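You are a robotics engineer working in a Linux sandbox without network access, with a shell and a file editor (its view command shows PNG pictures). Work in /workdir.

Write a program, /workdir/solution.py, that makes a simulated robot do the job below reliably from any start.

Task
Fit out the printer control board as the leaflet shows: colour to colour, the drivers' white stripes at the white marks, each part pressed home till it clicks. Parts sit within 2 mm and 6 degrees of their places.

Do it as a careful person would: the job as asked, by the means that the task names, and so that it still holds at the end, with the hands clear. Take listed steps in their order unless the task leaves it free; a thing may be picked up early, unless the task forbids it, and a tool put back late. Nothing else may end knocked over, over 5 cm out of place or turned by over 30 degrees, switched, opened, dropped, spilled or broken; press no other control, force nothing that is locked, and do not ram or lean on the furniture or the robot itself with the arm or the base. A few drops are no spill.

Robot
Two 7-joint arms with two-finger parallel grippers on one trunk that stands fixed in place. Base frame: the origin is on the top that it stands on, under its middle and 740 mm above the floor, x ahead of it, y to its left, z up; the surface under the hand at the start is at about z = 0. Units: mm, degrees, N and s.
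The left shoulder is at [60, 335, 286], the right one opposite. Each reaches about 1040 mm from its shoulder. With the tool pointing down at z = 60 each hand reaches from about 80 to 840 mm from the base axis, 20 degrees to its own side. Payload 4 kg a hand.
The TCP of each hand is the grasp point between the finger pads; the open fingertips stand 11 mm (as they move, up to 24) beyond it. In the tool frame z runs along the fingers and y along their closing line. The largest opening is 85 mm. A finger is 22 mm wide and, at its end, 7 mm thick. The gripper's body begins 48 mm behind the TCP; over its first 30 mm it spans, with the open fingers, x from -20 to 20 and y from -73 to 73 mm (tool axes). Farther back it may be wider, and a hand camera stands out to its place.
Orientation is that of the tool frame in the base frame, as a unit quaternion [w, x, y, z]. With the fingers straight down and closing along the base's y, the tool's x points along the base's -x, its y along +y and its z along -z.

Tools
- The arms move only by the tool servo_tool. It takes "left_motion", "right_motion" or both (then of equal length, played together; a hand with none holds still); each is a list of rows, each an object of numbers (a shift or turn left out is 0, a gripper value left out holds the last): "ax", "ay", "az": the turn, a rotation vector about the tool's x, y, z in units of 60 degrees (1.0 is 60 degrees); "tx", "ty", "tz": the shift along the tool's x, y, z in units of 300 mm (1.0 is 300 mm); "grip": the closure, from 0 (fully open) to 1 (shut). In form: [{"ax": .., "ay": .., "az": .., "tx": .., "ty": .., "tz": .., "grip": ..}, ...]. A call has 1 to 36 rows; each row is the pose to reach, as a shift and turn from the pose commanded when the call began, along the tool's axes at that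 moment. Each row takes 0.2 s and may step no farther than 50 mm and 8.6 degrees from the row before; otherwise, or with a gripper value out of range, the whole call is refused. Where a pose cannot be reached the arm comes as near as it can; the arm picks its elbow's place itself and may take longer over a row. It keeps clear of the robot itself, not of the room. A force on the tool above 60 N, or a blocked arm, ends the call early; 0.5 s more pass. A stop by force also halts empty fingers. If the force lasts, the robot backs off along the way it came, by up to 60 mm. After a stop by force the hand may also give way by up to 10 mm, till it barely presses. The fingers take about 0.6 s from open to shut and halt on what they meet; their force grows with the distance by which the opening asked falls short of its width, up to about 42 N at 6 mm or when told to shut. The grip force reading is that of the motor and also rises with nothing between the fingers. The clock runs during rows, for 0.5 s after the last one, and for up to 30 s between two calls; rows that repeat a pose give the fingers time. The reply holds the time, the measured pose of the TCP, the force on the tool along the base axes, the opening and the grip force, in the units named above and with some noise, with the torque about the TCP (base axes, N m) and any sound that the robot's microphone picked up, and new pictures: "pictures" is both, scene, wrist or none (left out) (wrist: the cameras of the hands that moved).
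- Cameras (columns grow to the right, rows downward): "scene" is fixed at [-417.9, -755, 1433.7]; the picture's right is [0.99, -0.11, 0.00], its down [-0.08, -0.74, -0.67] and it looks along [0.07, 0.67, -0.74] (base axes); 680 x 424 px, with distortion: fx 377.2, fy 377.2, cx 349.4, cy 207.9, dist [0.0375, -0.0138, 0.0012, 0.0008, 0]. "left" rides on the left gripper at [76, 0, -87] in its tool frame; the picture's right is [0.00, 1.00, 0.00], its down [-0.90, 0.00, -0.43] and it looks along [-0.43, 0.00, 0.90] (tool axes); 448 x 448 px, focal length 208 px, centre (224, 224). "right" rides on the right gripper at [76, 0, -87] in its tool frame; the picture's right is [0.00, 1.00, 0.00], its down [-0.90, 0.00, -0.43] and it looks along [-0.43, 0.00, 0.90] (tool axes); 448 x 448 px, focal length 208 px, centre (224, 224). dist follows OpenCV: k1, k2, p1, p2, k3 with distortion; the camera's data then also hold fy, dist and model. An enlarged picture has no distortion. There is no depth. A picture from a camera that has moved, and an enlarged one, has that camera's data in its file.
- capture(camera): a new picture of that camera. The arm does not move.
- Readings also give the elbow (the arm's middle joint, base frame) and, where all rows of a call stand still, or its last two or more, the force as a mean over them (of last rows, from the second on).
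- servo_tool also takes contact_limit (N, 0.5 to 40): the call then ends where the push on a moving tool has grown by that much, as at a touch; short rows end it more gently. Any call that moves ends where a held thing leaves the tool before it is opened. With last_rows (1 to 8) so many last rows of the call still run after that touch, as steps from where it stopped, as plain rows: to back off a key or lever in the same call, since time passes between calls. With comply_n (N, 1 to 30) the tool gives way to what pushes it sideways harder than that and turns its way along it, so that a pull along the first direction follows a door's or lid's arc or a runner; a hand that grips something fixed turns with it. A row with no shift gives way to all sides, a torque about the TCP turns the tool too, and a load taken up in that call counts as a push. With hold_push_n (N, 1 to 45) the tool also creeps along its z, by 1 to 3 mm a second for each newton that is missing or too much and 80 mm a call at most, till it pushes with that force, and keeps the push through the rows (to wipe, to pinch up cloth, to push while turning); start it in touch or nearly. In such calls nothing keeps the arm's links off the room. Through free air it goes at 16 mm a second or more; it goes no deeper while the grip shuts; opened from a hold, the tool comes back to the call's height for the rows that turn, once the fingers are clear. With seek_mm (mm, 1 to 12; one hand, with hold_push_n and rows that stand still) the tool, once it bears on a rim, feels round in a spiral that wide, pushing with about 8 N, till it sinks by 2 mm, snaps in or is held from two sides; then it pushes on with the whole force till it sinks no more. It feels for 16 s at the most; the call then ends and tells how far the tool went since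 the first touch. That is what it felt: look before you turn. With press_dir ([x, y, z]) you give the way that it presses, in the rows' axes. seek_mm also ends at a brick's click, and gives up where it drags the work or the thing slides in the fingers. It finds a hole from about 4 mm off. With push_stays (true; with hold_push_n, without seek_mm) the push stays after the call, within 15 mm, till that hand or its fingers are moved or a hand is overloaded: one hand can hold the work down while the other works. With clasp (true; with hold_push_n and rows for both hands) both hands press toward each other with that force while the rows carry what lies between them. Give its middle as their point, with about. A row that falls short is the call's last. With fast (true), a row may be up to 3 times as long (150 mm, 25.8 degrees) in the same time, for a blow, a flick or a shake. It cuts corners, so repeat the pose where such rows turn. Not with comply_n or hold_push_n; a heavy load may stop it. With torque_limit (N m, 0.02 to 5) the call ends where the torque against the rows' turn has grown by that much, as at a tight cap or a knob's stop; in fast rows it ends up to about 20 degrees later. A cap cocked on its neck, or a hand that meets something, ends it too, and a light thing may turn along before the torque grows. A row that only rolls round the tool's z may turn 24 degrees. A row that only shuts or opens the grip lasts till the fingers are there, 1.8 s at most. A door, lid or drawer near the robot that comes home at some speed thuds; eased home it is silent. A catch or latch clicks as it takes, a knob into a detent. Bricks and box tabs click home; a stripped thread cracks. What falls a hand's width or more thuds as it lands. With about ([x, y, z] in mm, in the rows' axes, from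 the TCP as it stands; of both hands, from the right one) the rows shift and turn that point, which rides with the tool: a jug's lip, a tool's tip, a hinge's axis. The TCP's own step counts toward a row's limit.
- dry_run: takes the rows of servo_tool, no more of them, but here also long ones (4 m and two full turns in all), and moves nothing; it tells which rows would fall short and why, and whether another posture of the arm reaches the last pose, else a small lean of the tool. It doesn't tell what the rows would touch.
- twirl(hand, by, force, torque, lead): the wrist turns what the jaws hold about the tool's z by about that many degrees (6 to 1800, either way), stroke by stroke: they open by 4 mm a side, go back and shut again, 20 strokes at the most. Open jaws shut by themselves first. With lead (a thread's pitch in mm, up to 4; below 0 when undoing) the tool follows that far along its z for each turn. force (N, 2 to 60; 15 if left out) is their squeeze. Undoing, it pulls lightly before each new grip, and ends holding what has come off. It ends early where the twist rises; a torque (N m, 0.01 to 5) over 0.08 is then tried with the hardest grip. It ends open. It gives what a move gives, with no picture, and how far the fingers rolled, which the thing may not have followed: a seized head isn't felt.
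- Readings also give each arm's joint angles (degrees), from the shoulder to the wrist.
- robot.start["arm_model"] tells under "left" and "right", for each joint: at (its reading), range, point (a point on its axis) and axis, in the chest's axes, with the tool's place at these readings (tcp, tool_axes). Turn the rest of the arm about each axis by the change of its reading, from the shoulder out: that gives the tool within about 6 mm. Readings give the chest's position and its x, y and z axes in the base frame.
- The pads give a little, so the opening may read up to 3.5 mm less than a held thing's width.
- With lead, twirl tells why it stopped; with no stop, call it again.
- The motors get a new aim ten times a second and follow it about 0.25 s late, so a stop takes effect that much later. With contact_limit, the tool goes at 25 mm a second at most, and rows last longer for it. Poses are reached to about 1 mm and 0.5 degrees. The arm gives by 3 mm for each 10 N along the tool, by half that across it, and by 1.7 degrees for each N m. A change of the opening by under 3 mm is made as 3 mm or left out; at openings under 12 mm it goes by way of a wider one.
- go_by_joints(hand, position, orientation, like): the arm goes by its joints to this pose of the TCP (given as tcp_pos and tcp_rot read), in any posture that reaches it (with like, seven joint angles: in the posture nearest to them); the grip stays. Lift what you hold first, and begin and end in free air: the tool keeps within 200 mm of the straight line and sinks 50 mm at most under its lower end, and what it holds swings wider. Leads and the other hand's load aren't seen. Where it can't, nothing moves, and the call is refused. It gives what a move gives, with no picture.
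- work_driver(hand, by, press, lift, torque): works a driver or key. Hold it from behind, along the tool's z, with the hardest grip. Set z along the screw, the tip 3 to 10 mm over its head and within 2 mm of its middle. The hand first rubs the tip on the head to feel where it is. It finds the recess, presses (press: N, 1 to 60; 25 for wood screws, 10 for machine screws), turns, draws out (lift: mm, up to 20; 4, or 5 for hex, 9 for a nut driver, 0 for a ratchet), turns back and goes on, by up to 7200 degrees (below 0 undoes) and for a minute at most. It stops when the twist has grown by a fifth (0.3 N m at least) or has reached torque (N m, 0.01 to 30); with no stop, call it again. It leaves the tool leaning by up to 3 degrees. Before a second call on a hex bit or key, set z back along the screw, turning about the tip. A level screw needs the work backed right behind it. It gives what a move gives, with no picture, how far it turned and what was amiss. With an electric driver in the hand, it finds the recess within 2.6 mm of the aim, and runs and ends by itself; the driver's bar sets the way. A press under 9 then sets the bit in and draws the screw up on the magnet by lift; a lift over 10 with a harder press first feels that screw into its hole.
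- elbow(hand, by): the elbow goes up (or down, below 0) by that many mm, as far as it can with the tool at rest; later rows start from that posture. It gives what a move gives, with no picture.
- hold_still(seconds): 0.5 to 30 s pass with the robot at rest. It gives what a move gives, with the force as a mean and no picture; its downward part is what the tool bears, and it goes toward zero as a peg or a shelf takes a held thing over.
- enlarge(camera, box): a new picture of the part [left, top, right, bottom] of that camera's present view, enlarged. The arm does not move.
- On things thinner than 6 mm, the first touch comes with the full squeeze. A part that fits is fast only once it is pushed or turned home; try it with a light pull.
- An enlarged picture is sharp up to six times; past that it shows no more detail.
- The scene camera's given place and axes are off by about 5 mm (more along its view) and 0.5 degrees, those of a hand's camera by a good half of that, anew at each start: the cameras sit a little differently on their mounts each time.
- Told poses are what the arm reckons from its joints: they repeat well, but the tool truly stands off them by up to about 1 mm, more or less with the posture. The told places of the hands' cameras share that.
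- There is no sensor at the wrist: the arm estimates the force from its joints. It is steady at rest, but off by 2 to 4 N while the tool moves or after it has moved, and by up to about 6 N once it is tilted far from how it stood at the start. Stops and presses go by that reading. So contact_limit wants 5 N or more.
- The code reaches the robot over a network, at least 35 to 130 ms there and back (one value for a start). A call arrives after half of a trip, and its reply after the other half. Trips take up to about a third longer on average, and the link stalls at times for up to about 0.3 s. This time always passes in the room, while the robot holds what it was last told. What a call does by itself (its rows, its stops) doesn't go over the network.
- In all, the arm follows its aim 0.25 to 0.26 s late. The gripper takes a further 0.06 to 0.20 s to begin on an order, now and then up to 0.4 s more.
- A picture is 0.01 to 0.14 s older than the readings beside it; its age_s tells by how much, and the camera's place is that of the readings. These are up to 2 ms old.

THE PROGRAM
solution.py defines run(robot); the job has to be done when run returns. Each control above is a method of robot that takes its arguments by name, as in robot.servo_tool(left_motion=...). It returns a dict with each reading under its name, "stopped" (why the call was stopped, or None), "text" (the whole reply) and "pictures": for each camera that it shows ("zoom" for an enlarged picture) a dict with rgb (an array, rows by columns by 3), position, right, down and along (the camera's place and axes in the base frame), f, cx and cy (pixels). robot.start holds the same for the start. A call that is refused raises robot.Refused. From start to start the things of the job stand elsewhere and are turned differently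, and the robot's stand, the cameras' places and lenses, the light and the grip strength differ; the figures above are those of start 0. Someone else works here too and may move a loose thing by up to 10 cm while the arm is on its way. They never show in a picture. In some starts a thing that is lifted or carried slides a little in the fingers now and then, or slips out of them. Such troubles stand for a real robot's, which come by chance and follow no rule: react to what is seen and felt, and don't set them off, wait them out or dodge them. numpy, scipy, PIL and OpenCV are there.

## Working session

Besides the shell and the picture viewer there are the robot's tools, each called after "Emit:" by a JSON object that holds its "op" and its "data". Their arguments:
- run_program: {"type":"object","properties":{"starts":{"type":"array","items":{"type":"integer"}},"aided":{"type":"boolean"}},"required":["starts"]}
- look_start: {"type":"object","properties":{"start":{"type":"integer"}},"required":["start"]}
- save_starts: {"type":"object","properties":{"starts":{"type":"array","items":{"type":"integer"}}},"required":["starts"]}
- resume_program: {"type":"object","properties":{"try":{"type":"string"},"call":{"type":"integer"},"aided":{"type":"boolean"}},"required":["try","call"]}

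Start 0 reads:
t: 0.0
left_tcp_pos: [444.2, 118.8, 313.6]
left_tcp_rot: [0.0, 0.001, 1.0, -0.001]
left_wrist_force: [0.0, 0.0, -0.1]
left_wrist_torque: [-0.01, 0.0, -0.01]
left_grip_width: 85.1
left_grip_force: 0.1
left_joint angles: [0.3, 23.3, -42.6, 82.4, 15.7, 80.3, 136.9]
left_elbow: [222.0, 336.1, 674.1]
right_tcp_pos: [454.0, -299.2, 261.7]
right_tcp_rot: [0.001, 0.001, 1.0, 0.0]
right_wrist_force: [0.2, 0.1, 0.1]
right_wrist_torque: [-0.02, 0.03, 0.01]
right_grip_width: 85.1
right_grip_force: 0.0
right_joint angles: [-45.2, 42.0, -87.8, 96.8, 42.4, 83.4, 132.1]
right_elbow: [246.9, -535.1, 603.1]
chest position: [-0.2, 0.1, 285.7]
chest axes: [[1.0, 0.0, 0.0], [0.0, 1.0, 0.0], [0.0, 0.0, 1.0]]
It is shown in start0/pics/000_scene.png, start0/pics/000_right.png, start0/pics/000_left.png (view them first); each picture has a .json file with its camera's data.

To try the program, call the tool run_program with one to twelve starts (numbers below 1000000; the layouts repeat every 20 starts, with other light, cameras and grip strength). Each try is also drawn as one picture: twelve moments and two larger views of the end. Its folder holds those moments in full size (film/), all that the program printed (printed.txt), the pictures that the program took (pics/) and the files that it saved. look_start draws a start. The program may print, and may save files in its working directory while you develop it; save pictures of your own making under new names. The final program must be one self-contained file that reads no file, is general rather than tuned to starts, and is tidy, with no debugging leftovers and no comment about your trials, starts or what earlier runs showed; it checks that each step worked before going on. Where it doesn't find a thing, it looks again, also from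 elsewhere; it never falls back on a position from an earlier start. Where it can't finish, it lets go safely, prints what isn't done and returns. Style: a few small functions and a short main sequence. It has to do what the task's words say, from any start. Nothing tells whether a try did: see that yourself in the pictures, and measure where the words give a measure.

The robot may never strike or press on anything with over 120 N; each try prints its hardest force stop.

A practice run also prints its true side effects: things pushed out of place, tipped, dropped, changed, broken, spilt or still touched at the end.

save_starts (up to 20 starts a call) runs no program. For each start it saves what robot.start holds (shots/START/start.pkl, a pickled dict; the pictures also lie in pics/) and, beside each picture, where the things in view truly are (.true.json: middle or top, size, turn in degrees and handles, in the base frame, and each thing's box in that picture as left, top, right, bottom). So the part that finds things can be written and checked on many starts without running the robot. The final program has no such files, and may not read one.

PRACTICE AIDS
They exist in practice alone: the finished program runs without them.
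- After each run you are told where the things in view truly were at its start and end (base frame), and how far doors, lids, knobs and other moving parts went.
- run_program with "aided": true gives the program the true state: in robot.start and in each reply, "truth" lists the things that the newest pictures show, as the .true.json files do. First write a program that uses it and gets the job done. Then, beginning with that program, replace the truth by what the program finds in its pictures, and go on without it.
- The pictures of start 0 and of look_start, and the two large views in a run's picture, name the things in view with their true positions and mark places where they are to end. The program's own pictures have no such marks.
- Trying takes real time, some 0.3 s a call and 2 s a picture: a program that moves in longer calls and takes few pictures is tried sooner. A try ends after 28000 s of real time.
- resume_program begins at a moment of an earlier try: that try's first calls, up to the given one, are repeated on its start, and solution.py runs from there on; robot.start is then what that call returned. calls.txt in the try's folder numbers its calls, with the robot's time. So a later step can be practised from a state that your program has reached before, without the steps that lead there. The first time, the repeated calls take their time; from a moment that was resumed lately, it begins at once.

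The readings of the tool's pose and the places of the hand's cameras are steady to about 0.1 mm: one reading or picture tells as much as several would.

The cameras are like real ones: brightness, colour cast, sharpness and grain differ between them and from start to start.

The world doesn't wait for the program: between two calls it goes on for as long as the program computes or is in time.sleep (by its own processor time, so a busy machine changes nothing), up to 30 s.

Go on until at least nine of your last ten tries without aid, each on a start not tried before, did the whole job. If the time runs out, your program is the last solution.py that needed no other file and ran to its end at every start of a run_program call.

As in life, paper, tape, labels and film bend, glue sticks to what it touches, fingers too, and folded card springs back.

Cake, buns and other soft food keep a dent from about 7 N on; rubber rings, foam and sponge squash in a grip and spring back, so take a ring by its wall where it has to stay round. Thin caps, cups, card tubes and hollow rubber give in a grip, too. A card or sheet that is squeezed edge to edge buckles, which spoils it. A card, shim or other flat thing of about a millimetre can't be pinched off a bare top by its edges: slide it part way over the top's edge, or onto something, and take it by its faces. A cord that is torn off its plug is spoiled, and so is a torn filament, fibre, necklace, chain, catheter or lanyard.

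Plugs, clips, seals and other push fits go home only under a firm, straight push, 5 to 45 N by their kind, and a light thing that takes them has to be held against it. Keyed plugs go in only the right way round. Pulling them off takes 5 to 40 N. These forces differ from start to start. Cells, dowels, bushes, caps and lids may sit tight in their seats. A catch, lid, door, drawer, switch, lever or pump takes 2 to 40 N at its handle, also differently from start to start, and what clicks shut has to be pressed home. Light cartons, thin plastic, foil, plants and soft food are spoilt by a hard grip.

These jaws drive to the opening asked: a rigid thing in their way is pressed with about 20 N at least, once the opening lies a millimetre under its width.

```bash
cd /workdir; ls -laR . | head -50; cat start0/pics/*.json; nproc; free -g; python3 -c "import cv2, scipy, numpy; print(cv2.__version__, scipy.__version__, numpy.__version__)"
```

```text
.:
total 16
drwxr-xr-x  4 agent agent 4096 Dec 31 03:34 .
drwxr-xr-x 22 root  root  4096 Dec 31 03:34 ..
drwxr-xr-x  2 agent agent 4096 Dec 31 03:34 pics
drwxr-xr-x  3 agent agent 4096 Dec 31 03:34 start0

./pics:
total 8
drwxr-xr-x 2 agent agent 4096 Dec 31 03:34 .
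drwxr-xr-x 4 agent agent 4096 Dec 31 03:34 ..

./start0:
total 12
drwxr-xr-x 3 agent agent 4096 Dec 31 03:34 .
drwxr-xr-x 4 agent agent 4096 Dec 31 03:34 ..
drwxr-xr-x 2 agent agent 4096 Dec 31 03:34 pics

./start0/pics:
total 1012
drwxr-xr-x 2 agent agent   4096 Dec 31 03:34 .
drwxr-xr-x 3 agent agent   4096 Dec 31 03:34 ..
-rw-r--r-- 1 agent agent    194 Jan  1  1970 000_left.json
-rw-r--r-- 1 agent agent 286078 Jan  1  1970 000_left.png
-rw-r--r-- 1 agent agent    194 Jan  1  1970 000_right.json
-rw-r--r-- 1 agent agent 325011 Jan  1  1970 000_right.png
-rw-r--r-- 1 agent agent    275 Jan  1  1970 000_scene.json
-rw-r--r-- 1 agent agent 399668 Jan  1  1970 000_scene.png
{"position": [367.6, 119.1, 400.6], "right": [0.0024, 1.0, -0.0011], "down": [0.9027, -0.0018, 0.4303], "along": [0.4303, -0.0021, -0.9027], "f": 207.8, "cx": 224.0, "cy": 224.0, "age_s": 0.039}{"position": [377.6, -299.1, 348.5], "right": [0.0031, 1.0, 0.0001], "down": [0.9019, -0.0028, 0.4318], "along": [0.4318, -0.0013, -0.9019], "f": 207.8, "cx": 224.0, "cy": 224.0, "age_s": 0.051}{"position": [-417.9, -755.0, 1433.7], "right": [0.9939, -0.1105, 0.0], "down": [-0.082, -0.7373, -0.6706], "along": [0.0741, 0.6665, -0.7418], "f": 377.2, "cx": 349.4, "cy": 207.9, "fy": 377.2, "dist": [0.0375, -0.0138, 0.0012, 0.0008, 0], "model": "radial", "age_s": 0.088}2
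               total        used        free      shared  buff/cache   available
Mem:               3           0           3           0           0           3
Swap:              0           0           0
4.12.0 1.16.1 2.3.5
```

View /workdir/start0/pics/000_scene.png

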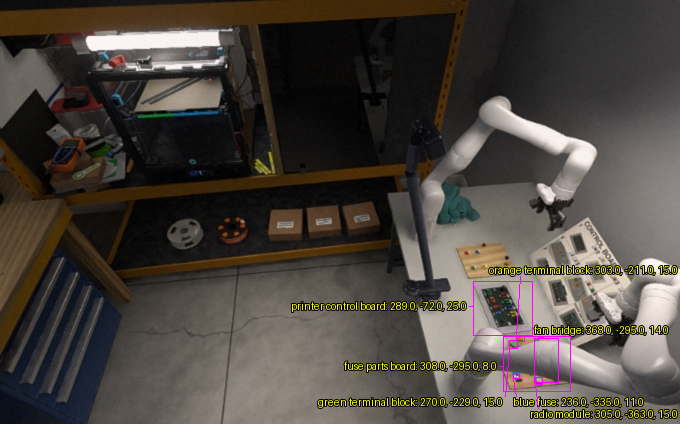

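View /workdir/start0/pics/000_right.png

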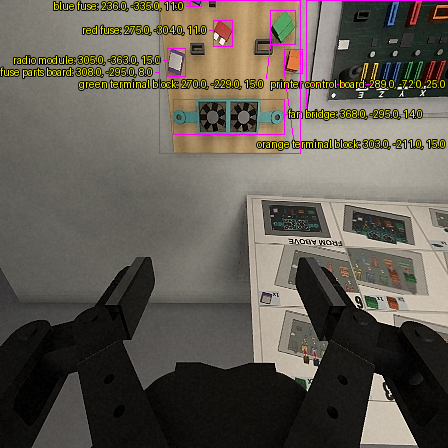

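View /workdir/start0/pics/000_left.png

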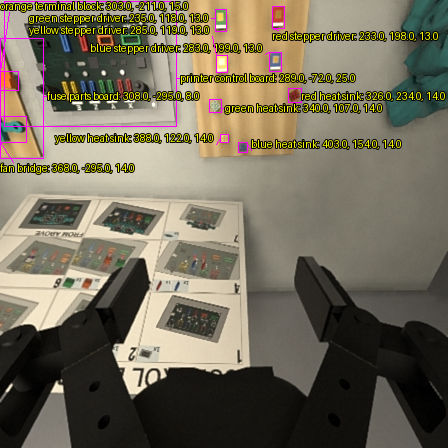

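Emit:
{"op": "save_starts", "data": {"starts": [0,1,2,3,4,5,6,7,8,9,10,11,12,13,14,15,16,17,18,19]}}

```text
shots/0: start.pkl, pics/000_scene.true.json, pics/000_right.true.json, pics/000_left.true.json
shots/1: start.pkl, pics/000_scene.true.json, pics/000_right.true.json, pics/000_left.true.json
shots/2: start.pkl, pics/000_scene.true.json, pics/000_right.true.json, pics/000_left.true.json
shots/3: start.pkl, pics/000_scene.true.json, pics/000_right.true.json, pics/000_left.true.json
shots/4: start.pkl, pics/000_scene.true.json, pics/000_right.true.json, pics/000_left.true.json
shots/5: start.pkl, pics/000_scene.true.json, pics/000_right.true.json, pics/000_left.true.json
shots/6: start.pkl, pics/000_scene.true.json, pics/000_right.true.json, pics/000_left.true.json
shots/7: start.pkl, pics/000_scene.true.json, pics/000_right.true.json, pics/000_left.true.json
shots/8: start.pkl, pics/000_scene.true.json, pics/000_right.true.json, pics/000_left.true.json
shots/9: start.pkl, pics/000_scene.true.json, pics/000_right.true.json, pics/000_left.true.json
shots/10: start.pkl, pics/000_scene.true.json, pics/000_right.true.json, pics/000_left.true.json
shots/11: start.pkl, pics/000_scene.true.json, pics/000_right.true.json, pics/000_left.true.json
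shots/12: start.pkl, pics/000_scene.true.json, pics/000_right.true.json, pics/000_left.true.json
shots/13: start.pkl, pics/000_scene.true.json, pics/000_right.true.json, pics/000_left.true.json
shots/14: start.pkl, pics/000_scene.true.json, pics/000_right.true.json, pics/000_left.true.json
shots/15: start.pkl, pics/000_scene.true.json, pics/000_right.true.json, pics/000_left.true.json
shots/16: start.pkl, pics/000_scene.true.json, pics/000_right.true.json, pics/000_left.true.json
shots/17: start.pkl, pics/000_scene.true.json, pics/000_right.true.json, pics/000_left.true.json
shots/18: start.pkl, pics/000_scene.true.json, pics/000_right.true.json, pics/000_left.true.json
shots/19: start.pkl, pics/000_scene.true.json, pics/000_right.true.json, pics/000_left.true.json
```

```bash
cd /workdir; ls -R shots/0; cat shots/0/pics/000_left.true.json; echo; cat shots/0/pics/000_right.true.json; echo; cat shots/0/pics/000_scene.true.json; python3 -c "
import pickle
d=pickle.load(open('shots/0/start.pkl','rb'))
for k,v in d.items():
    if k!='pictures': print(k, v)
print({k:list(v.keys()) for k,v in d['pictures'].items()})
"
```

```text
shots/0:
pics
start.pkl

shots/0/pics:
000_left.json
000_left.png
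000_left.true.json
000_right.json
000_right.png
000_right.true.json
000_scene.json
000_scene.png
000_scene.true.json
{"time_s": 0.0, "things": [{"name": "printer control board", "centre": [289.0, -72.0, 25.0], "size": [220.0, 150.0, 51.0], "yaw": -89.0, "tilt": 0, "foot_top_z": [0.0, 51.0], "box": [4, 1, 176, 126]}, {"name": "red stepper driver", "centre": [233.0, 198.0, 13.0], "size": [15.0, 20.0, 10.0], "yaw": -89.0, "tilt": 0, "foot_top_z": [8.0, 18.0], "box": [272, 6, 284, 28]}, {"name": "green stepper driver", "centre": [235.0, 118.0, 13.0], "size": [15.0, 20.0, 10.0], "yaw": -89.0, "tilt": 0, "foot_top_z": [8.0, 18.0], "box": [215, 9, 226, 31]}, {"name": "blue stepper driver", "centre": [283.0, 199.0, 13.0], "size": [15.0, 20.0, 10.0], "yaw": -89.0, "tilt": 0, "foot_top_z": [8.0, 18.0], "box": [269, 52, 281, 71]}, {"name": "yellow stepper driver", "centre": [285.0, 119.0, 13.0], "size": [15.0, 20.0, 10.0], "yaw": -89.0, "tilt": 0, "foot_top_z": [8.0, 18.0], "box": [216, 55, 227, 72]}, {"name": "red heat sink", "centre": [326.0, 234.0, 14.0], "size": [13.0, 13.0, 12.0], "yaw": 29.0, "tilt": 0, "foot_top_z": [8.0, 20.0], "box": [288, 88, 301, 102]}, {"name": "green heat sink", "centre": [340.0, 107.0, 14.0], "size": [13.0, 13.0, 12.0], "yaw": 40.0, "tilt": 0, "foot_top_z": [8.0, 20.0], "box": [209, 99, 221, 112]}, {"name": "blue heat sink", "centre": [403.0, 154.0, 14.0], "size": [13.0, 13.0, 12.0], "yaw": -173.0, "tilt": 0, "foot_top_z": [8.0, 20.0], "box": [238, 142, 247, 152]}, {"name": "yellow heat sink", "centre": [388.0, 122.0, 14.0], "size": [13.0, 13.0, 12.0], "yaw": -89.0, "tilt": 0, "foot_top_z": [8.0, 20.0], "box": [220, 134, 228, 142]}, {"name": "red fuse", "centre": [275.0, -304.0, 11.0], "size": [5.0, 19.0, 19.0], "yaw": -28.0, "tilt": 90, "foot_top_z":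 [8.0, 13.0]}, {"name": "blue fuse", "centre": [236.0, -335.0, 11.0], "size": [5.0, 19.0, 19.0], "yaw": -109.0, "tilt": 90, "foot_top_z": [8.0, 13.0]}, {"name": "green terminal block", "centre": [270.0, -229.0, 15.0], "size": [20.0, 13.0, 20.0], "yaw": -47.0, "tilt": 90, "foot_top_z": [8.0, 21.0]}, {"name": "orange terminal block", "centre": [303.0, -211.0, 15.0], "size": [15.0, 13.0, 20.0], "yaw": 80.0, "tilt": 90, "foot_top_z": [8.0, 21.0], "box": [0, 71, 18, 90]}, {"name": "radio module", "centre": [305.0, -363.0, 15.0], "size": [18.0, 24.0, 14.0], "yaw": -108.0, "tilt": 0, "foot_top_z": [8.0, 22.0]}, {"name": "fan bridge", "centre": [368.0, -295.0, 14.0], "size": [158.0, 44.0, 12.0], "yaw": -90.0, "tilt": 0, "foot_top_z": [8.0, 20.0], "box": [0, 116, 26, 142]}, {"name": "fuse parts board", "centre": [308.0, -295.0, 8.0], "size": [170.0, 220.0, 16.0], "yaw": -90.0, "tilt": 0, "foot_top_z": [0.0, 16.0], "box": [0, 38, 43, 158]}]}
{"time_s": 0.0, "things": [{"name": "printer control board", "centre": [289.0, -72.0, 25.0], "size": [220.0, 150.0, 51.0], "yaw": -89.0, "tilt": 0, "foot_top_z": [0.0, 51.0], "box": [306, 0, 448, 117]}, {"name": "red stepper driver", "centre": [233.0, 198.0, 13.0], "size": [15.0, 20.0, 10.0], "yaw": -89.0, "tilt": 0, "foot_top_z": [8.0, 18.0]}, {"name": "green stepper driver", "centre": [235.0, 118.0, 13.0], "size": [15.0, 20.0, 10.0], "yaw": -89.0, "tilt": 0, "foot_top_z": [8.0, 18.0]}, {"name": "blue stepper driver", "centre": [283.0, 199.0, 13.0], "size": [15.0, 20.0, 10.0], "yaw": -89.0, "tilt": 0, "foot_top_z": [8.0, 18.0]}, {"name": "yellow stepper driver", "centre": [285.0, 119.0, 13.0], "size": [15.0, 20.0, 10.0], "yaw": -89.0, "tilt": 0, "foot_top_z": [8.0, 18.0]}, {"name": "red heat sink", "centre": [326.0, 234.0, 14.0], "size": [13.0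, 13.0, 12.0], "yaw": 29.0, "tilt": 0, "foot_top_z": [8.0, 20.0]}, {"name": "green heat sink", "centre": [340.0, 107.0, 14.0], "size": [13.0, 13.0, 12.0], "yaw": 40.0, "tilt": 0, "foot_top_z": [8.0, 20.0]}, {"name": "blue heat sink", "centre": [403.0, 154.0, 14.0], "size": [13.0, 13.0, 12.0], "yaw": -173.0, "tilt": 0, "foot_top_z": [8.0, 20.0]}, {"name": "yellow heat sink", "centre": [388.0, 122.0, 14.0], "size": [13.0, 13.0, 12.0], "yaw": -89.0, "tilt": 0, "foot_top_z": [8.0, 20.0]}, {"name": "red fuse", "centre": [275.0, -304.0, 11.0], "size": [5.0, 19.0, 19.0], "yaw": -28.0, "tilt": 90, "foot_top_z": [8.0, 13.0], "box": [213, 20, 232, 46]}, {"name": "blue fuse", "centre": [236.0, -335.0, 11.0], "size": [5.0, 19.0, 19.0], "yaw": -109.0, "tilt": 90, "foot_top_z": [8.0, 13.0], "box": [190, 0, 201, 6]}, {"name": "green terminal block", "centre": [270.0, -229.0, 15.0], "size": [20.0, 13.0, 20.0], "yaw": -47.0, "tilt": 90, "foot_top_z": [8.0, 21.0], "box": [270, 10, 295, 44]}, {"name": "orange terminal block", "centre": [303.0, -211.0, 15.0], "size": [15.0, 13.0, 20.0], "yaw": 80.0, "tilt": 90, "foot_top_z": [8.0, 21.0], "box": [284, 49, 302, 73]}, {"name": "radio module", "centre": [305.0, -363.0, 15.0], "size": [18.0, 24.0, 14.0], "yaw": -108.0, "tilt": 0, "foot_top_z": [8.0, 22.0], "box": [167, 48, 185, 76]}, {"name": "fan bridge", "centre": [368.0, -295.0, 14.0], "size": [158.0, 44.0, 12.0], "yaw": -90.0, "tilt": 0, "foot_top_z": [8.0, 20.0], "box": [173, 99, 284, 134]}, {"name": "fuse parts board", "centre": [308.0, -295.0, 8.0], "size": [170.0, 220.0, 16.0], "yaw": -90.0, "tilt": 0, "foot_top_z": [0.0, 16.0], "box": [159, 0, 300, 153]}]}
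{"time_s": 0.0, "things": [{"name": "printer control board", "centre": [289.0, -72.0, 25.0], "size": [220.0, 150.0, 51.0], "yaw": -89.0, "tilt": 0, "foot_top_z": [0.0, 51.0], "box": [473, 281, 532, 335]}, {"name": "red stepper driver", "centre": [233.0, 198.0, 13.0], "size": [15.0, 20.0, 10.0], "yaw": -89.0, "tilt": 0, "foot_top_z": [8.0, 18.0]}, {"name": "green stepper driver", "centre": [235.0, 118.0, 13.0], "size": [15.0, 20.0, 10.0], "yaw": -89.0, "tilt": 0, "foot_top_z": [8.0, 18.0]}, {"name": "blue stepper driver", "centre": [283.0, 199.0, 13.0], "size": [15.0, 20.0, 10.0], "yaw": -89.0, "tilt": 0, "foot_top_z": [8.0, 18.0]}, {"name": "yellow stepper driver", "centre": [285.0, 119.0, 13.0], "size": [15.0, 20.0, 10.0], "yaw": -89.0, "tilt": 0, "foot_top_z": [8.0, 18.0]}, {"name": "red heat sink", "centre": [326.0, 234.0, 14.0], "size": [13.0, 13.0, 12.0], "yaw": 29.0, "tilt": 0, "foot_top_z": [8.0, 20.0]}, {"name": "green heat sink", "centre": [340.0, 107.0, 14.0], "size": [13.0, 13.0, 12.0], "yaw": 40.0, "tilt": 0, "foot_top_z": [8.0, 20.0]}, {"name": "blue heat sink", "centre": [403.0, 154.0, 14.0], "size": [13.0, 13.0, 12.0], "yaw": -173.0, "tilt": 0, "foot_top_z": [8.0, 20.0]}, {"name": "yellow heat sink", "centre": [388.0, 122.0, 14.0], "size": [13.0, 13.0, 12.0], "yaw": -89.0, "tilt": 0, "foot_top_z": [8.0, 20.0]}, {"name": "red fuse", "centre": [275.0, -304.0, 11.0], "size": [5.0, 19.0, 19.0], "yaw": -28.0, "tilt": 90, "foot_top_z": [8.0, 13.0]}, {"name": "blue fuse", "centre": [236.0, -335.0, 11.0], "size": [5.0, 19.0, 19.0], "yaw": -109.0, "tilt": 90, "foot_top_z": [8.0, 13.0], "box": [513, 373, 519, 378]}, {"name": "green terminal block", "centre": [270.0, -229.0, 15.0], "size": [20.0, 13.0, 20.0], "yaw": -47.0, "tilt": 90, "foot_top_z": [8.0, 21.0], "box":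 [509, 340, 517, 348]}, {"name": "orange terminal block", "centre": [303.0, -211.0, 15.0], "size": [15.0, 13.0, 20.0], "yaw": 80.0, "tilt": 90, "foot_top_z": [8.0, 21.0], "box": [516, 336, 524, 341]}, {"name": "radio module", "centre": [305.0, -363.0, 15.0], "size": [18.0, 24.0, 14.0], "yaw": -108.0, "tilt": 0, "foot_top_z": [8.0, 22.0], "box": [535, 377, 542, 384]}, {"name": "fan bridge", "centre": [368.0, -295.0, 14.0], "size": [158.0, 44.0, 12.0], "yaw": -90.0, "tilt": 0, "foot_top_z": [8.0, 20.0], "box": [534, 338, 558, 382]}, {"name": "fuse parts board", "centre": [308.0, -295.0, 8.0], "size": [170.0, 220.0, 16.0], "yaw": -90.0, "tilt": 0, "foot_top_z": [0.0, 16.0], "box": [503, 336, 570, 391]}]}stopped None
text t: 0.0
left_tcp_pos: [444.2, 118.8, 313.6]
left_tcp_rot: [0.0, 0.001, 1.0, -0.001]
left_wrist_force: [0.0, 0.0, -0.1]
left_wrist_torque: [-0.01, 0.0, -0.01]
left_grip_width: 85.1
left_grip_force: 0.1
left_joint angles: [0.3, 23.3, -42.6, 82.4, 15.7, 80.3, 136.9]
left_elbow: [222.0, 336.1, 674.1]
right_tcp_pos: [454.0, -299.2, 261.7]
right_tcp_rot: [0.001, 0.001, 1.0, 0.0]
right_wrist_force: [0.2, 0.1, 0.1]
right_wrist_torque: [-0.02, 0.03, 0.01]
right_grip_width: 85.1
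right_grip_force: 0.0
right_joint angles: [-45.2, 42.0, -87.8, 96.8, 42.4, 83.4, 132.1]
right_elbow: [246.9, -535.1, 603.1]
chest position: [-0.2, 0.1, 285.7]
chest axes: [[1.0, 0.0, 0.0], [0.0, 1.0, 0.0], [0.0, 0.0, 1.0]]
t 0.0
left_tcp_pos [444.2, 118.8, 313.6]
left_tcp_rot [0.0, 0.001, 1.0, -0.001]
left_wrist_force [0.0, 0.0, -0.1]
left_wrist_torque [-0.01, 0.0, -0.01]
left_grip_width 85.1
left_grip_force 0.1
left_joint angles [0.3, 23.3, -42.6, 82.4, 15.7, 80.3, 136.9]
left_elbow [222.0, 336.1, 674.1]
right_tcp_pos [454.0, -299.2, 261.7]
right_tcp_rot [0.001, 0.001, 1.0, 0.0]
right_wrist_force [0.2, 0.1, 0.1]
right_wrist_torque [-0.02, 0.03, 0.01]
right_grip_width 85.1
right_grip_force 0.0
right_joint angles [-45.2, 42.0, -87.8, 96.8, 42.4, 83.4, 132.1]
right_elbow [246.9, -535.1, 603.1]
chest position [-0.2, 0.1, 285.7]
chest axes [[1.0, 0.0, 0.0], [0.0, 1.0, 0.0], [0.0, 0.0, 1.0]]
arm_model {'left': {'at': [0.31, 23.28, -42.6, 82.41, 15.7, 80.34, 136.9], 'range': [[-175.0, 175.0], [-126.0, 126.0], [-175.0, 175.0], [2.0, 145.0], [-175.0, 175.0], [-117.0, 117.0], [-175.0, 175.0]], 'point': [[60.0, 330.0, -128.3], [60.0, 335.4, 0.0], [143.2, 341.3, 193.3], [222.4, 336.2, 388.2], [368.2, 190.8, 355.1], [444.2, 119.2, 337.5], [444.1, 118.9, 170.0]], 'axis': [[0.0, 0.0, -1.0], [0.0055, 1.0, 0.0], [0.3952, -0.0022, 0.9186], [0.6258, 0.7327, -0.2675], [0.7188, -0.6749, -0.167], [0.6844, 0.7291, -0.0008], [0.0001, -0.0011, -1.0]], 'slides': [False, False, False, False, False, False, False], 'tcp': [444.1, 118.7, 28.0], 'tool_axes': [[-1.0, 0.0015, -0.0001], [0.0015, 1.0, -0.0011], [0.0001, -0.0011, -1.0]]}, 'right': {'at': [-45.17, 42.03, -87.83, 96.83, 42.39, 83.41, 132.07], 'range': [[-175.0, 175.0], [-126.0, 126.0], [-175.0, 175.0], [2.0, 145.0], [-175.0, 175.0], [-117.0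, 117.0], [-175.0, 175.0]], 'point': [[60.0, -330.0, -128.3], [56.2, -333.8, 0.0], [151.0, -438.2, 156.3], [247.1, -534.6, 316.8], [383.0, -377.6, 297.4], [453.6, -299.5, 285.4], [453.7, -299.4, 117.9]], 'axis': [[0.0, 0.0, 1.0], [0.7093, 0.7049, 0.0], [-0.472, 0.4749, -0.7428], [-0.4963, 0.5532, 0.669], [-0.6673, -0.7361, 0.1136], [-0.7409, 0.6716, -0.0011], [-0.0016, -0.0002, 1.0]], 'slides': [False, False, False, False, False, False, False], 'tcp': [453.9, -299.3, -24.1], 'tool_axes': [[-1.0, 0.002, -0.0016], [0.002, 1.0, 0.0002], [0.0016, 0.0002, -1.0]]}}
{'scene': ['position', 'right', 'down', 'along', 'f', 'cx', 'cy', 'fy', 'dist', 'model', 'age_s', 'rgb'], 'right': ['position', 'right', 'down', 'along', 'f', 'cx', 'cy', 'age_s', 'rgb'], 'left': ['position', 'right', 'down', 'along', 'f', 'cx', 'cy', 'age_s', 'rgb']}
```

```bash
cd /workdir; mkdir -p dev; cat > dev/mont.py <<'E'
import pickle,numpy as np,cv2
for name,rng in (('a',range(0,10)),('b',range(10,20))):
    rows=[]
    for s in rng:
        d=pickle.load(open(f'shots/{s}/start.pkl','rb'))
        p=d['pictures']
        sc=p['scene']['rgb']
        sc=cv2.resize(sc,(int(sc.shape[1]*300/sc.shape[0]),300))
        im=np.hstack([sc,cv2.resize(p['right']['rgb'][:300],(448,300)),cv2.resize(p['left']['rgb'][:300],(448,300))]).copy()
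        cv2.putText(im,str(s),(5,25),0,1,(255,255,0),2)
        rows.append(im)
    w=max(r.shape[1] for r in rows)
    rows=[np.pad(r,((0,0),(0,w-r.shape[1]),(0,0))) for r in rows]
    cv2.imwrite(f'dev/m_{name}0.png',np.vstack(rows[:5])[:,:,::-1])
    cv2.imwrite(f'dev/m_{name}1.png',np.vstack(rows[5:])[:,:,::-1])
E
python3 dev/mont.py
```

```text
(no output)
```

View /workdir/dev/m_a0.png

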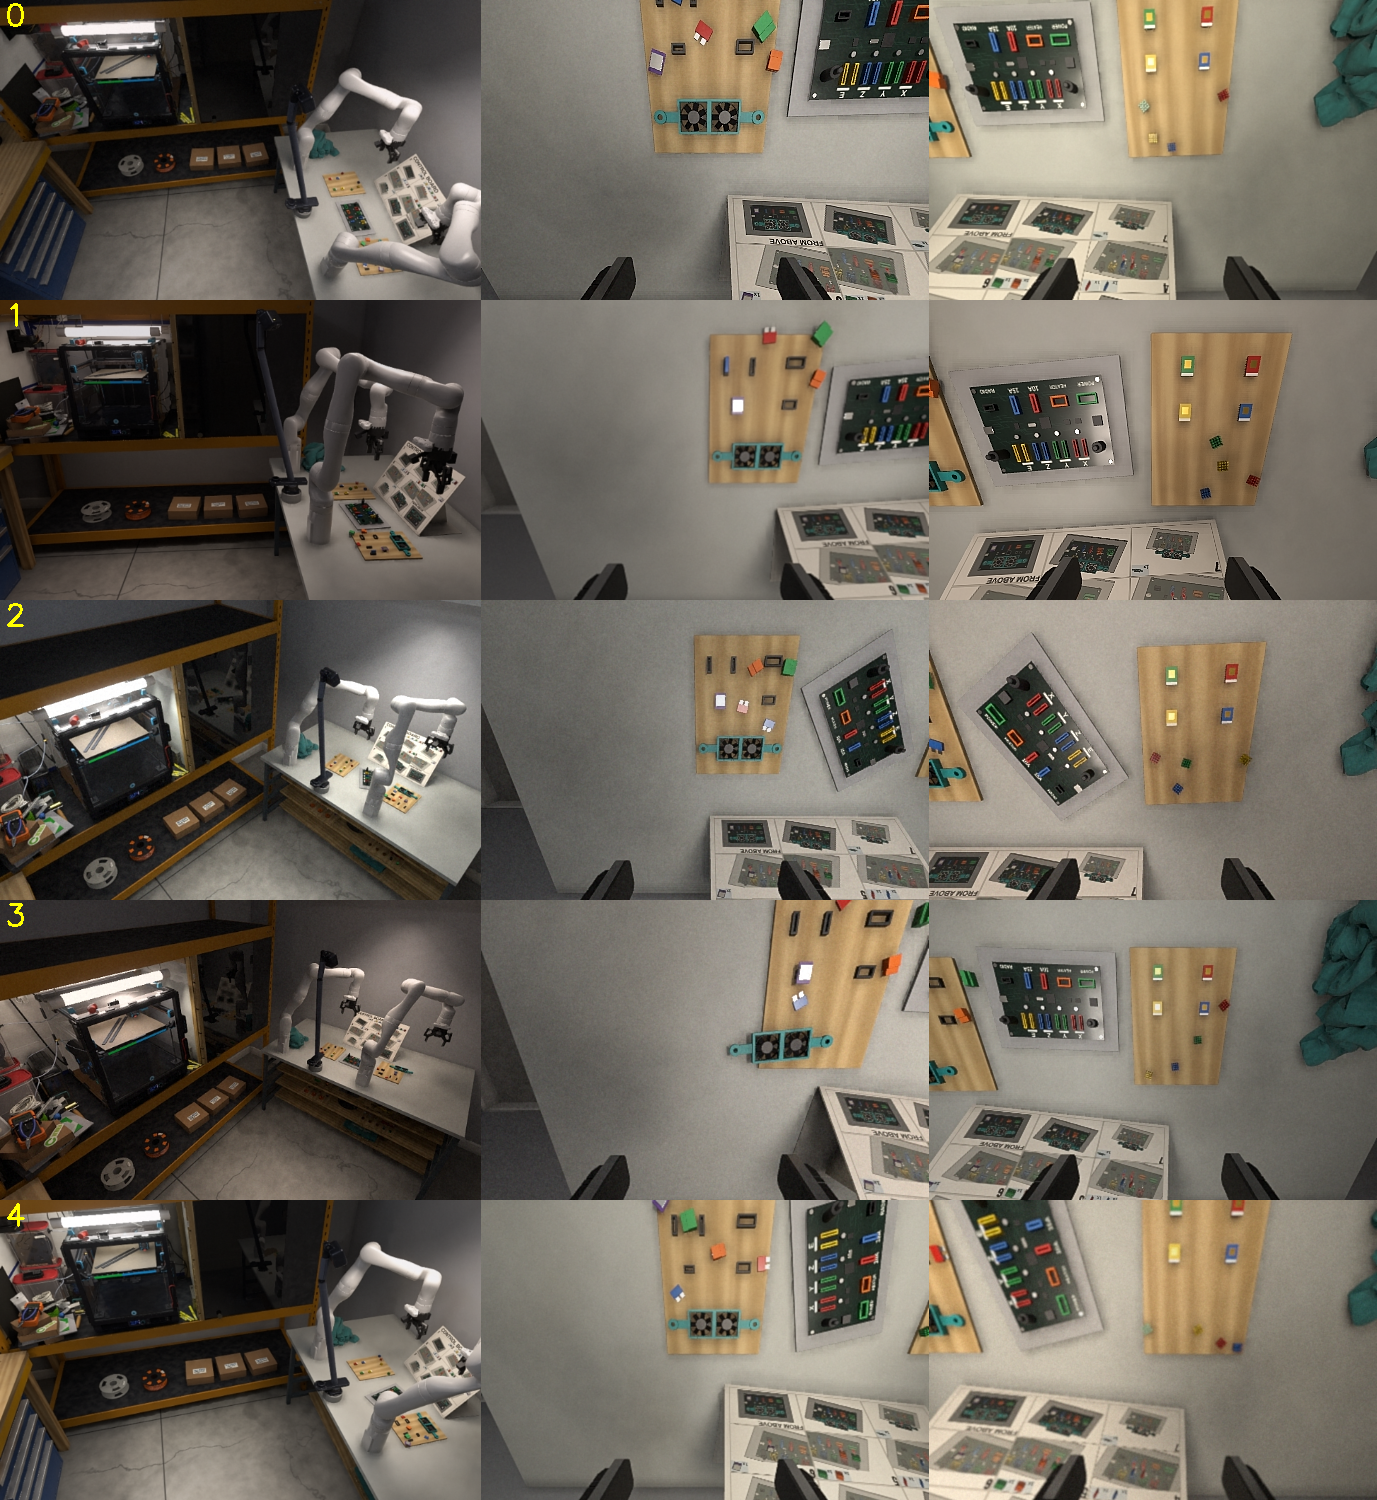

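```bash
cd /workdir; cat > dev/tr.py <<'E'
import pickle,numpy as np,json
for s in range(20):
    d=pickle.load(open(f'shots/{s}/start.pkl','rb'))
    T={}
    for c in ('left','right','scene'):
        for t in json.load(open(f'shots/{s}/pics/000_{c}.true.json'))['things']:
            T[t['name']]=t
    print('==',s,d['left_tcp_pos'],d['right_tcp_pos'],d['chest position'], d['pictures']['left']['f'],d['pictures']['right']['f'])
    print('; '.join(f"{n.replace('stepper driver','drv').replace('heat sink','hs').replace('terminal block','tb').replace('printer control ','')} {int(t['centre'][0])},{int(t['centre'][1])} {int(t['yaw'])}"+(f" t{t['tilt']}" if t['tilt'] not in (0,90) else '') for n,t in T.items()))
E
python3 dev/tr.py
```

```text
== 0 [444.2, 118.8, 313.6] [454.0, -299.2, 261.7] [-0.2, 0.1, 285.7] 207.8 207.8
board 289,-72 -89; red drv 233,198 -89; green drv 235,118 -89; blue drv 283,199 -89; yellow drv 285,119 -89; red hs 326,234 29; green hs 340,107 40; blue hs 403,154 -173; yellow hs 388,122 -89; red fuse 275,-304 -28; blue fuse 236,-335 -109; green tb 270,-229 -47; orange tb 303,-211 80; radio module 305,-363 -108; fan bridge 368,-295 -90; fuse parts board 308,-295 -90
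== 1 [375.2, -28.0, 242.0] [392.6, -489.1, 320.2] [-0.0, -0.1, 285.7] 207.8 207.8
board 302,-173 -85; red drv 233,95 -90; green drv 233,15 -90; blue drv 283,95 -90; yellow drv 283,15 -90; red hs 375,126 162; green hs 320,62 -153; blue hs 395,55 -164; yellow hs 353,76 -82; red fuse 200,-393 -179; blue fuse 238,-455 -90; green tb 201,-319 -35; orange tb 254,-314 -107; radio module 290,-435 -90; fan bridge 368,-395 -90; control board leaflet 553,-125 -86
== 2 [375.9, -14.5, 263.6] [404.3, -460.5, 349.7] [-0.1, 0.0, 285.7] 207.8 207.8
board 323,-173 32; red drv 235,93 -88; green drv 238,13 -88; blue drv 285,95 -88; yellow drv 288,15 -88; red hs 344,-8 62; green hs 352,41 -16; blue hs 394,30 -128; yellow hs 347,134 -118; red fuse 298,-394 166; blue fuse 328,-345 -17; green tb 242,-323 -7; orange tb 242,-379 -147; radio module 290,-435 -90; fan bridge 368,-395 -90; driver parts board 312,56 -88
== 3 [374.2, -41.1, 332.5] [425.3, -620.6, 271.1] [-0.1, 0.1, 285.8] 207.8 207.8
board 264,-210 -92; red drv 224,50 -91; green drv 223,-30 -91; blue drv 274,49 -91; yellow drv 273,-31 -91; red hs 269,83 -136; green hs 324,43 7; blue hs 371,3 -82; yellow hs 387,-48 -17; red fuse 212,-449 -128; blue fuse 321,-482 -142; green tb 228,-341 -179 t180; orange tb 281,-368 -76; radio module 290,-485 -90; fan bridge 382,-501 -85; fuse parts board 308,-445 -90
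== 4 [451.1, 88.1, 287.3] [445.7, -310.7, 323.3] [-0.0, -0.0, 285.5] 207.8 207.8
board 291,-93 -167; red drv 233,195 -90; green drv 233,115 -90; blue drv 283,195 -90; yellow drv 283,115 -90; red hs 400,198 141; green hs 379,76 123; blue hs 406,226 -90; yellow hs 380,158 122; red fuse 283,-219 93; blue fuse 323,-355 35; green tb 234,-334 -166; orange tb 269,-290 17; radio module 211,-370 51; fan bridge 368,-295 -90; control board leaflet 593,-73 -96
== 5 [406.5, 215.0, 311.2] [444.9, -117.9, 273.5] [0.1, -0.1, 285.8] 207.8 207.8
board 291,34 -91; red drv 233,295 -90; green drv 233,215 -90; blue drv 283,295 -90; yellow drv 283,215 -90; red hs 405,277 -25; green hs 395,248 -90; blue hs 381,330 57; yellow hs 258,330 -157; red fuse 286,-176 -104; blue fuse 322,-172 -119; green tb 255,-161 -99; orange tb 202,-130 -120; radio module 283,-252 -69; fan bridge 398,-181 -100; control board leaflet 576,0 -93
== 6 [469.7, 273.2, 260.0] [446.5, -110.8, 326.9] [0.1, -0.0, 285.7] 207.8 207.8
board 295,30 -90; green drv 237,218 -90; blue drv 288,298 -90; yellow drv 287,218 -90; red hs 394,223 63; green hs 346,327 -33; blue hs 405,253 29; yellow hs 343,271 26; red fuse 258,-221 -14; blue fuse 235,-269 -55; green tb 278,-208 -161; orange tb 220,-114 39; radio module 290,-274 38; fan bridge 374,-137 10; control board leaflet 579,-33 -91; driver parts board 312,258 -90
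== 7 [452.9, -77.2, 349.4] [436.9, -472.4, 265.1] [-0.2, -0.1, 285.8] 207.8 207.8
board 284,-281 -171; red drv 228,-4 -87; green drv 232,-84 -87; blue drv 277,-1 -87; yellow drv 282,-81 -87; red hs 379,-96 110; green hs 263,33 -31; blue hs 342,-36 -27; yellow hs 323,-86 -99; red fuse 207,-491 156; blue fuse 238,-555 -90; green tb 302,-470 -153; orange tb 202,-440 162; radio module 295,-555 124; fan bridge 383,-571 89; fuse parts board 308,-495 -90
== 8 [479.9, 254.4, 248.2] [441.7, -128.2, 338.9] [-0.2, -0.1, 285.9] 207.8 207.8
board 276,33 -91; red drv 233,295 -90; green drv 233,215 -90; blue drv 283,295 -90; yellow drv 283,215 -90; red hs 233,325 101; green hs 342,237 33; blue hs 388,304 -177; yellow hs 404,265 83; red fuse 240,-220 -73; blue fuse 328,-157 42; green tb 274,-203 -76; orange tb 277,-169 -94; radio module 268,-273 34; fan bridge 383,-248 -105; control board leaflet 548,117 -91
== 9 [459.4, 290.8, 251.0] [455.6, -60.2, 272.6] [-0.2, 0.2, 286.2] 207.8 207.8
board 324,48 -166; blue drv 275,305 -93; yellow drv 270,225 -93; red hs 346,277 121; green hs 384,283 -56; blue hs 368,327 -42; yellow hs 293,335 -116; red fuse 252,-191 99; blue fuse 395,-133 -76; green tb 204,-160 31; orange tb 292,-116 -171; radio module 290,-235 -90; fan bridge 372,-264 118; control board leaflet 597,-17 -82; driver parts board 298,264 -93; fuse parts board 308,-195 -90
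== 10 [424.4, 177.7, 312.2] [431.5, -159.7, 258.9] [-0.1, -0.1, 286.0] 207.8 207.8
board 285,36 13; red drv 233,295 -90; green drv 233,215 -90; blue drv 283,295 -90; yellow drv 283,215 -90; red hs 404,285 -48; green hs 376,179 -42; blue hs 379,328 -5; yellow hs 319,272 84; red fuse 291,-203 -154; blue fuse 347,-125 -128; green tb 209,-164 89; orange tb 207,-208 154; radio module 290,-235 -90; fan bridge 374,-239 76; control board leaflet 552,135 -95
== 11 [437.9, 321.6, 280.8] [442.0, -126.4, 325.5] [0.1, 0.0, 285.8] 207.8 207.8
board 270,36 26; red drv 233,295 -90; green drv 233,215 -90; blue drv 283,295 -90; yellow drv 283,215 -90; red hs 375,334 146; green hs 376,273 -50; blue hs 301,332 78; yellow hs 363,216 -135; blue fuse 300,-272 -106; green tb 319,-168 71; orange tb 254,-164 -140; radio module 288,-231 -93; fan bridge 368,-195 -93; control board leaflet 578,-41 -88; driver parts board 308,255 -90
== 12 [475.2, 350.6, 277.2] [449.1, -97.4, 254.7] [-0.1, -0.1, 285.8] 207.8 207.8Traceback (most recent call last):
  File "/workdir/dev/tr.py", line 9, in <module>
    print('; '.join(f"{n.replace('stepper driver','drv').replace('heat sink','hs').replace('terminal block','tb').replace('printer control ','')} {int(t['centre'][0])},{int(t['centre'][1])} {int(t['yaw'])}"+(f" t{t['tilt']}" if t['tilt'] not in (0,90) else '') for n,t in T.items()))
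          ~~~~~~~~~^^^^^^^^^^^^^^^^^^^^^^^^^^^^^^^^^^^^^^^^^^^^^^^^^^^^^^^^^^^^^^^^^^^^^^^^^^^^^^^^^^^^^^^^^^^^^^^^^^^^^^^^^^^^^^^^^^^^^^^^^^^^^^^^^^^^^^^^^^^^^^^^^^^^^^^^^^^^^^^^^^^^^^^^^^^^^^^^^^^^^^^^^^^^^^^^^^^^^^^^^^^^^^^^^^^^^^^^^^^^^^^^^^^^^^^^^^^^^^^^^^^^^^^^^^^^^^^^^^^^^^^
  File "/workdir/dev/tr.py", line 9, in <genexpr>
    print('; '.join(f"{n.replace('stepper driver','drv').replace('heat sink','hs').replace('terminal block','tb').replace('printer control ','')} {int(t['centre'][0])},{int(t['centre'][1])} {int(t['yaw'])}"+(f" t{t['tilt']}" if t['tilt'] not in (0,90) else '') for n,t in T.items()))
                                                                                                                                                                                                   ~^^^^^^^
KeyError: 'yaw'
```

```bash
cd /workdir; cat > dev/tr.py <<'E'
import pickle,numpy as np,json
for s in range(20):
    d=pickle.load(open(f'shots/{s}/start.pkl','rb'))
    T={}
    for c in ('left','right','scene'):
        for t in json.load(open(f'shots/{s}/pics/000_{c}.true.json'))['things']:
            T[t['name']]=t
    print('==',s)
    ab=lambda n:n.replace('stepper driver','drv').replace('heat sink','hs').replace('terminal block','tb').replace('printer control ','').replace('control board ','')
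    print('; '.join(f"{ab(n)} {int(t['centre'][0])},{int(t['centre'][1])},{int(t['centre'][2])} y{t.get('yaw')} t{t.get('tilt')}" for n,t in T.items() if s>11 or not ('drv' in n or 'hs' in ab(n) or 'board' in n) or t.get('tilt')))
    if s==1: print(T['control board leaflet'])
E
python3 dev/tr.py | sed 's/\.0//g'
```

```text
== 0
red drv 233,198,13 y-89 t0; green drv 235,118,13 y-89 t0; blue drv 283,199,13 y-89 t0; yellow drv 285,119,13 y-89 t0; red fuse 275,-304,11 y-28 t90; blue fuse 236,-335,11 y-109 t90; green tb 270,-229,15 y-47 t90; orange tb 303,-211,15 y80 t90; radio module 305,-363,15 y-108 t0; fan bridge 368,-295,14 y-90 t0
== 1
red drv 233,95,13 y-90 t0; green drv 233,15,13 y-90 t0; blue drv 283,95,13 y-90 t0; yellow drv 283,15,13 y-90 t0; red fuse 200,-393,11 y-179 t90; blue fuse 238,-455,19 y-90 t0; green tb 201,-319,15 y-35 t90; orange tb 254,-314,15 y-107 t90; radio module 290,-435,17 y-90 t0; fan bridge 368,-395,14 y-90 t0
{'name': 'control board leaflet', 'centre': [553, -125, 133], 'size': [420, 193, 265], 'yaw': -86, 'tilt': 0, 'foot_top_z': [0, 265], 'box': [527, 199, 659, 335]}
== 2
red drv 235,93,13 y-88 t0; green drv 238,13,13 y-88 t0; blue drv 285,95,13 y-88 t0; yellow drv 288,15,13 y-88 t0; red fuse 298,-394,11 y166 t90; blue fuse 328,-345,11 y-17 t90; green tb 242,-323,15 y-7 t90; orange tb 242,-379,15 y-147 t90; radio module 290,-435,17 y-90 t0; fan bridge 368,-395,14 y-90 t0
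== 3
red drv 224,50,13 y-91 t0; green drv 223,-30,13 y-91 t0; blue drv 274,49,13 y-91 t0; yellow drv 273,-31,13 y-91 t0; red fuse 212,-449,11 y-128 t90; blue fuse 321,-482,11 y-142 t90; green tb 228,-341,10 y-179 t180; orange tb 281,-368,15 y-76 t90; radio module 290,-485,17 y-90 t0; fan bridge 382,-501,14 y-85 t0
== 4
red drv 233,195,13 y-90 t0; green drv 233,115,13 y-90 t0; blue drv 283,195,13 y-90 t0; yellow drv 283,115,13 y-90 t0; red fuse 283,-219,11 y93 t90; blue fuse 323,-355,11 y35 t90; green tb 234,-334,15 y-166 t90; orange tb 269,-290,15 y17 t90; radio module 211,-370,15 y51 t0; fan bridge 368,-295,14 y-90 t0
== 5
red drv 233,295,13 y-90 t0; green drv 233,215,13 y-90 t0; blue drv 283,295,13 y-90 t0; yellow drv 283,215,13 y-90 t0; red fuse 286,-176,11 y-104 t90; blue fuse 322,-172,11 y-119 t90; green tb 255,-161,15 y-99 t90; orange tb 202,-130,15 y-120 t90; radio module 283,-252,15 y-69 t0; fan bridge 398,-181,14 y-100 t0
== 6
green drv 237,218,13 y-90 t0; blue drv 288,298,13 y-90 t0; yellow drv 287,218,13 y-90 t0; red fuse 258,-221,11 y-14 t90; blue fuse 235,-269,11 y-55 t90; green tb 278,-208,15 y-161 t90; orange tb 220,-114,15 y39 t90; radio module 290,-274,15 y38 t0; fan bridge 374,-137,14 y10 t0
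== 7
red drv 228,-4,13 y-87 t0; green drv 232,-84,13 y-87 t0; blue drv 277,-1,13 y-87 t0; yellow drv 282,-81,13 y-87 t0; red fuse 207,-491,11 y156 t90; blue fuse 238,-555,19 y-90 t0; green tb 302,-470,15 y-153 t90; orange tb 202,-440,15 y162 t90; radio module 295,-555,15 y124 t0; fan bridge 383,-571,14 y89 t0
== 8
red drv 233,295,13 y-90 t0; green drv 233,215,13 y-90 t0; blue drv 283,295,13 y-90 t0; yellow drv 283,215,13 y-90 t0; red fuse 240,-220,11 y-73 t90; blue fuse 328,-157,11 y42 t90; green tb 274,-203,15 y-76 t90; orange tb 277,-169,19 y-94 t0; radio module 268,-273,15 y34 t0; fan bridge 383,-248,14 y-105 t0
== 9
blue drv 275,305,13 y-93 t0; yellow drv 270,225,13 y-93 t0; red fuse 252,-191,11 y99 t90; blue fuse 395,-133,11 y-76 t90; green tb 204,-160,15 y31 t90; orange tb 292,-116,15 y-171 t90; radio module 290,-235,17 y-90 t0; fan bridge 372,-264,14 y118 t0
== 10
red drv 233,295,13 y-90 t0; green drv 233,215,13 y-90 t0; blue drv 283,295,13 y-90 t0; yellow drv 283,215,13 y-90 t0; red fuse 291,-203,11 y-154 t90; blue fuse 347,-125,11 y-128 t90; green tb 209,-164,15 y89 t90; orange tb 207,-208,15 y154 t90; radio module 290,-235,17 y-90 t0; fan bridge 374,-239,14 y76 t0
== 11
red drv 233,295,13 y-90 t0; green drv 233,215,13 y-90 t0; blue drv 283,295,13 y-90 t0; yellow drv 283,215,13 y-90 t0; blue fuse 300,-272,11 y-106 t90; green tb 319,-168,15 y71 t90; orange tb 254,-164,15 y-140 t90; radio module 288,-231,17 y-93 t0; fan bridge 368,-195,14 y-93 t0
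== 12
board 276,16,25 y-2 t0; blue drv 283,295,13 y-90 t0; yellow drv 283,215,13 y-90 t0; green hs 380,208,14 y-176 t0; blue hs 339,270,14 y-161 t0; yellow hs 396,265,14 y47 t0; red fuse 293,-111,11 y77 t90; blue fuse 231,-272,11 y-144 t90; green tb 301,-202,15 y-114 t90; orange tb 232,-177,15 y-137 t90; radio module 318,-264,15 y-26 t0; fan bridge 368,-195,14 y-90 t0; leaflet 600,-45,133 y-91 t0; fuse parts board 308,-195,8 y-90 t0; driver parts board 308,255,8 y-90 t0; teal t-shirt 225,577,44 yNone tNone
== 13
board 376,244,25 y-135 t0; red drv 515,468,13 y-135 t0; green drv 458,412,13 y-135 t0; blue drv 550,433,13 y-135 t0; yellow drv 494,376,13 y-135 t0; red hs 601,427,14 y-20 t0; green hs 629,409,14 y126 t0; blue hs 537,286,14 y-103 t0; yellow hs 612,378,14 y126 t0; red fuse 219,62,11 y-110 t90; blue fuse 152,61,11 y-36 t90; green tb 233,156,15 y71 t90; orange tb 174,159,15 y-88 t90; radio module 180,53,17 y-135 t0; fan bridge 282,33,14 y58 t0; driver parts board 540,387,8 y-135 t0
== 14
board 290,-143,25 y-17 t0; red hs 406,113,14 y-122 t0; green hs 324,51,14 y116 t0; blue hs 398,65,14 y-86 t0; yellow hs 402,182,14 y69 t0; red fuse 281,-355,11 y130 t90; blue fuse 323,-290,11 y102 t90; orange tb 289,-279,15 y-106 t90; radio module 290,-385,17 y-90 t0; fan bridge 368,-345,14 y-90 t0; leaflet 568,-137,133 y-99 t0; fuse parts board 308,-345,8 y-90 t0; driver parts board 308,105,8 y-90 t0
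== 15
board 277,-276,25 y-96 t0; red drv 226,-5,13 y-90 t0; green drv 226,-85,13 y-90 t0; blue drv 276,-5,13 y-90 t0; yellow drv 276,-85,13 y-90 t0; red hs 372,-32,14 y99 t0; green hs 367,-122,14 y92 t0; blue hs 333,-107,14 y-53 t0; yellow hs 339,-74,14 y-97 t0; red fuse 221,-482,11 y-87 t90; blue fuse 209,-549,11 y-5 t90; green tb 203,-455,15 y-14 t90; orange tb 257,-507,15 y-161 t90; radio module 306,-536,15 y-130 t0; fan bridge 368,-495,14 y-90 t0; fuse parts board 308,-495,8 y-90 t0
== 16
board 284,-274,25 y-97 t0; red drv 241,24,13 y-102 t0; green drv 225,-54,13 y-102 t0; blue drv 290,14,13 y-102 t0; yellow drv 274,-64,13 y-102 t0; red hs 355,-63,14 y-43 t0; green hs 361,28,14 y-150 t0; blue hs 346,-9,14 y81 t0; yellow hs 359,-120,14 y-121 t0; red fuse 261,-481,11 y87 t90; blue fuse 324,-558,11 y177 t90; green tb 233,-450,19 y-90 t0; orange tb 318,-431,15 y64 t90; radio module 290,-535,17 y-90 t0; fan bridge 368,-495,14 y-90 t0; driver parts board 306,-30,8 y-102 t0
== 17
board 291,34,25 y-87 t0; red drv 240,309,13 y-94 t0; green drv 234,229,13 y-94 t0; blue drv 290,305,13 y-94 t0; yellow drv 284,226,13 y-94 t0; red hs 323,305,14 y-98 t0; green hs 408,331,14 y65 t0; blue hs 356,334,14 y-7 t0; yellow hs 377,268,14 y36 t0; green tb 199,-169,15 y-2 t90; orange tb 247,-230,15 y-109 t90; radio module 290,-235,17 y-90 t0; fan bridge 387,-184,14 y-47 t0; leaflet 585,45,133 y-90 t0; fuse parts board 308,-195,8 y-90 t0; driver parts board 312,264,8 y-94 t0
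== 18
board 278,-216,25 y-93 t0; red drv 233,45,13 y-90 t0; green drv 233,-35,13 y-90 t0; blue drv 283,45,13 y-90 t0; yellow drv 283,-35,13 y-90 t0; red hs 316,72,14 y-93 t0; green hs 385,83,14 y19 t0; blue hs 403,-69,14 y47 t0; yellow hs 214,79,14 y96 t0; red fuse 204,-401,11 y-176 t90; blue fuse 208,-487,11 y-159 t90; green tb 268,-410,15 y43 t90; orange tb 288,-362,15 y168 t90; radio module 270,-520,15 y-28 t0; fan bridge 355,-478,14 y65 t0; driver parts board 308,5,8 y-90 t0
== 19
board 277,-168,25 y-92 t0; red drv 233,95,13 y-90 t0; green drv 233,15,13 y-90 t0; blue drv 283,95,13 y-90 t0; yellow drv 283,15,13 y-90 t0; red hs 405,104,14 y-167 t0; green hs 354,1,14 y83 t0; blue hs 355,56,14 y63 t0; yellow hs 234,129,14 y-63 t0; red fuse 198,-356,11 y-170 t90; blue fuse 324,-335,11 y-79 t90; green tb 244,-313,15 y1 t90; orange tb 269,-368,15 y26 t90; radio module 290,-435,17 y-90 t0; fan bridge 361,-433,14 y-93 t0; fuse parts board 308,-395,8 y-90 t0
```

Emit:
{"op": "look_start", "data": {"start": 1}}

```text
t: 0.0
left_tcp_pos: [375.2, -28.0, 242.0]
left_tcp_rot: [0.0, 0.0, 1.0, 0.0]
left_wrist_force: [0.0, 0.0, -0.1]
left_wrist_torque: [0.0, 0.0, 0.0]
left_grip_width: 85.3
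left_grip_force: 0.0
left_joint angles: [46.4, 26.0, -3.1, 85.1, 1.5, 69.0, 130.2]
left_elbow: [191.0, 200.0, 664.0]
right_tcp_pos: [392.6, -489.1, 320.2]
right_tcp_rot: [0.001, 0.001, 1.0, 0.001]
right_wrist_force: [0.1, -0.1, 0.1]
right_wrist_torque: [0.02, 0.06, 0.0]
right_grip_width: 85.3
right_grip_force: 0.1
right_joint angles: [10.5, 9.6, 43.5, 95.8, -6.9, 77.3, -146.0]
right_elbow: [135.0, -323.0, 700.0]
chest position: [-0.0, -0.1, 285.7]
chest axes: [[1.0, 0.0, 0.0], [0.0, 1.0, 0.0], [0.0, 0.0, 1.0]]
pictures: runs/002_start1/pics/000_scene.png, runs/002_start1/pics/000_right.png, runs/002_start1/pics/000_left.png
```

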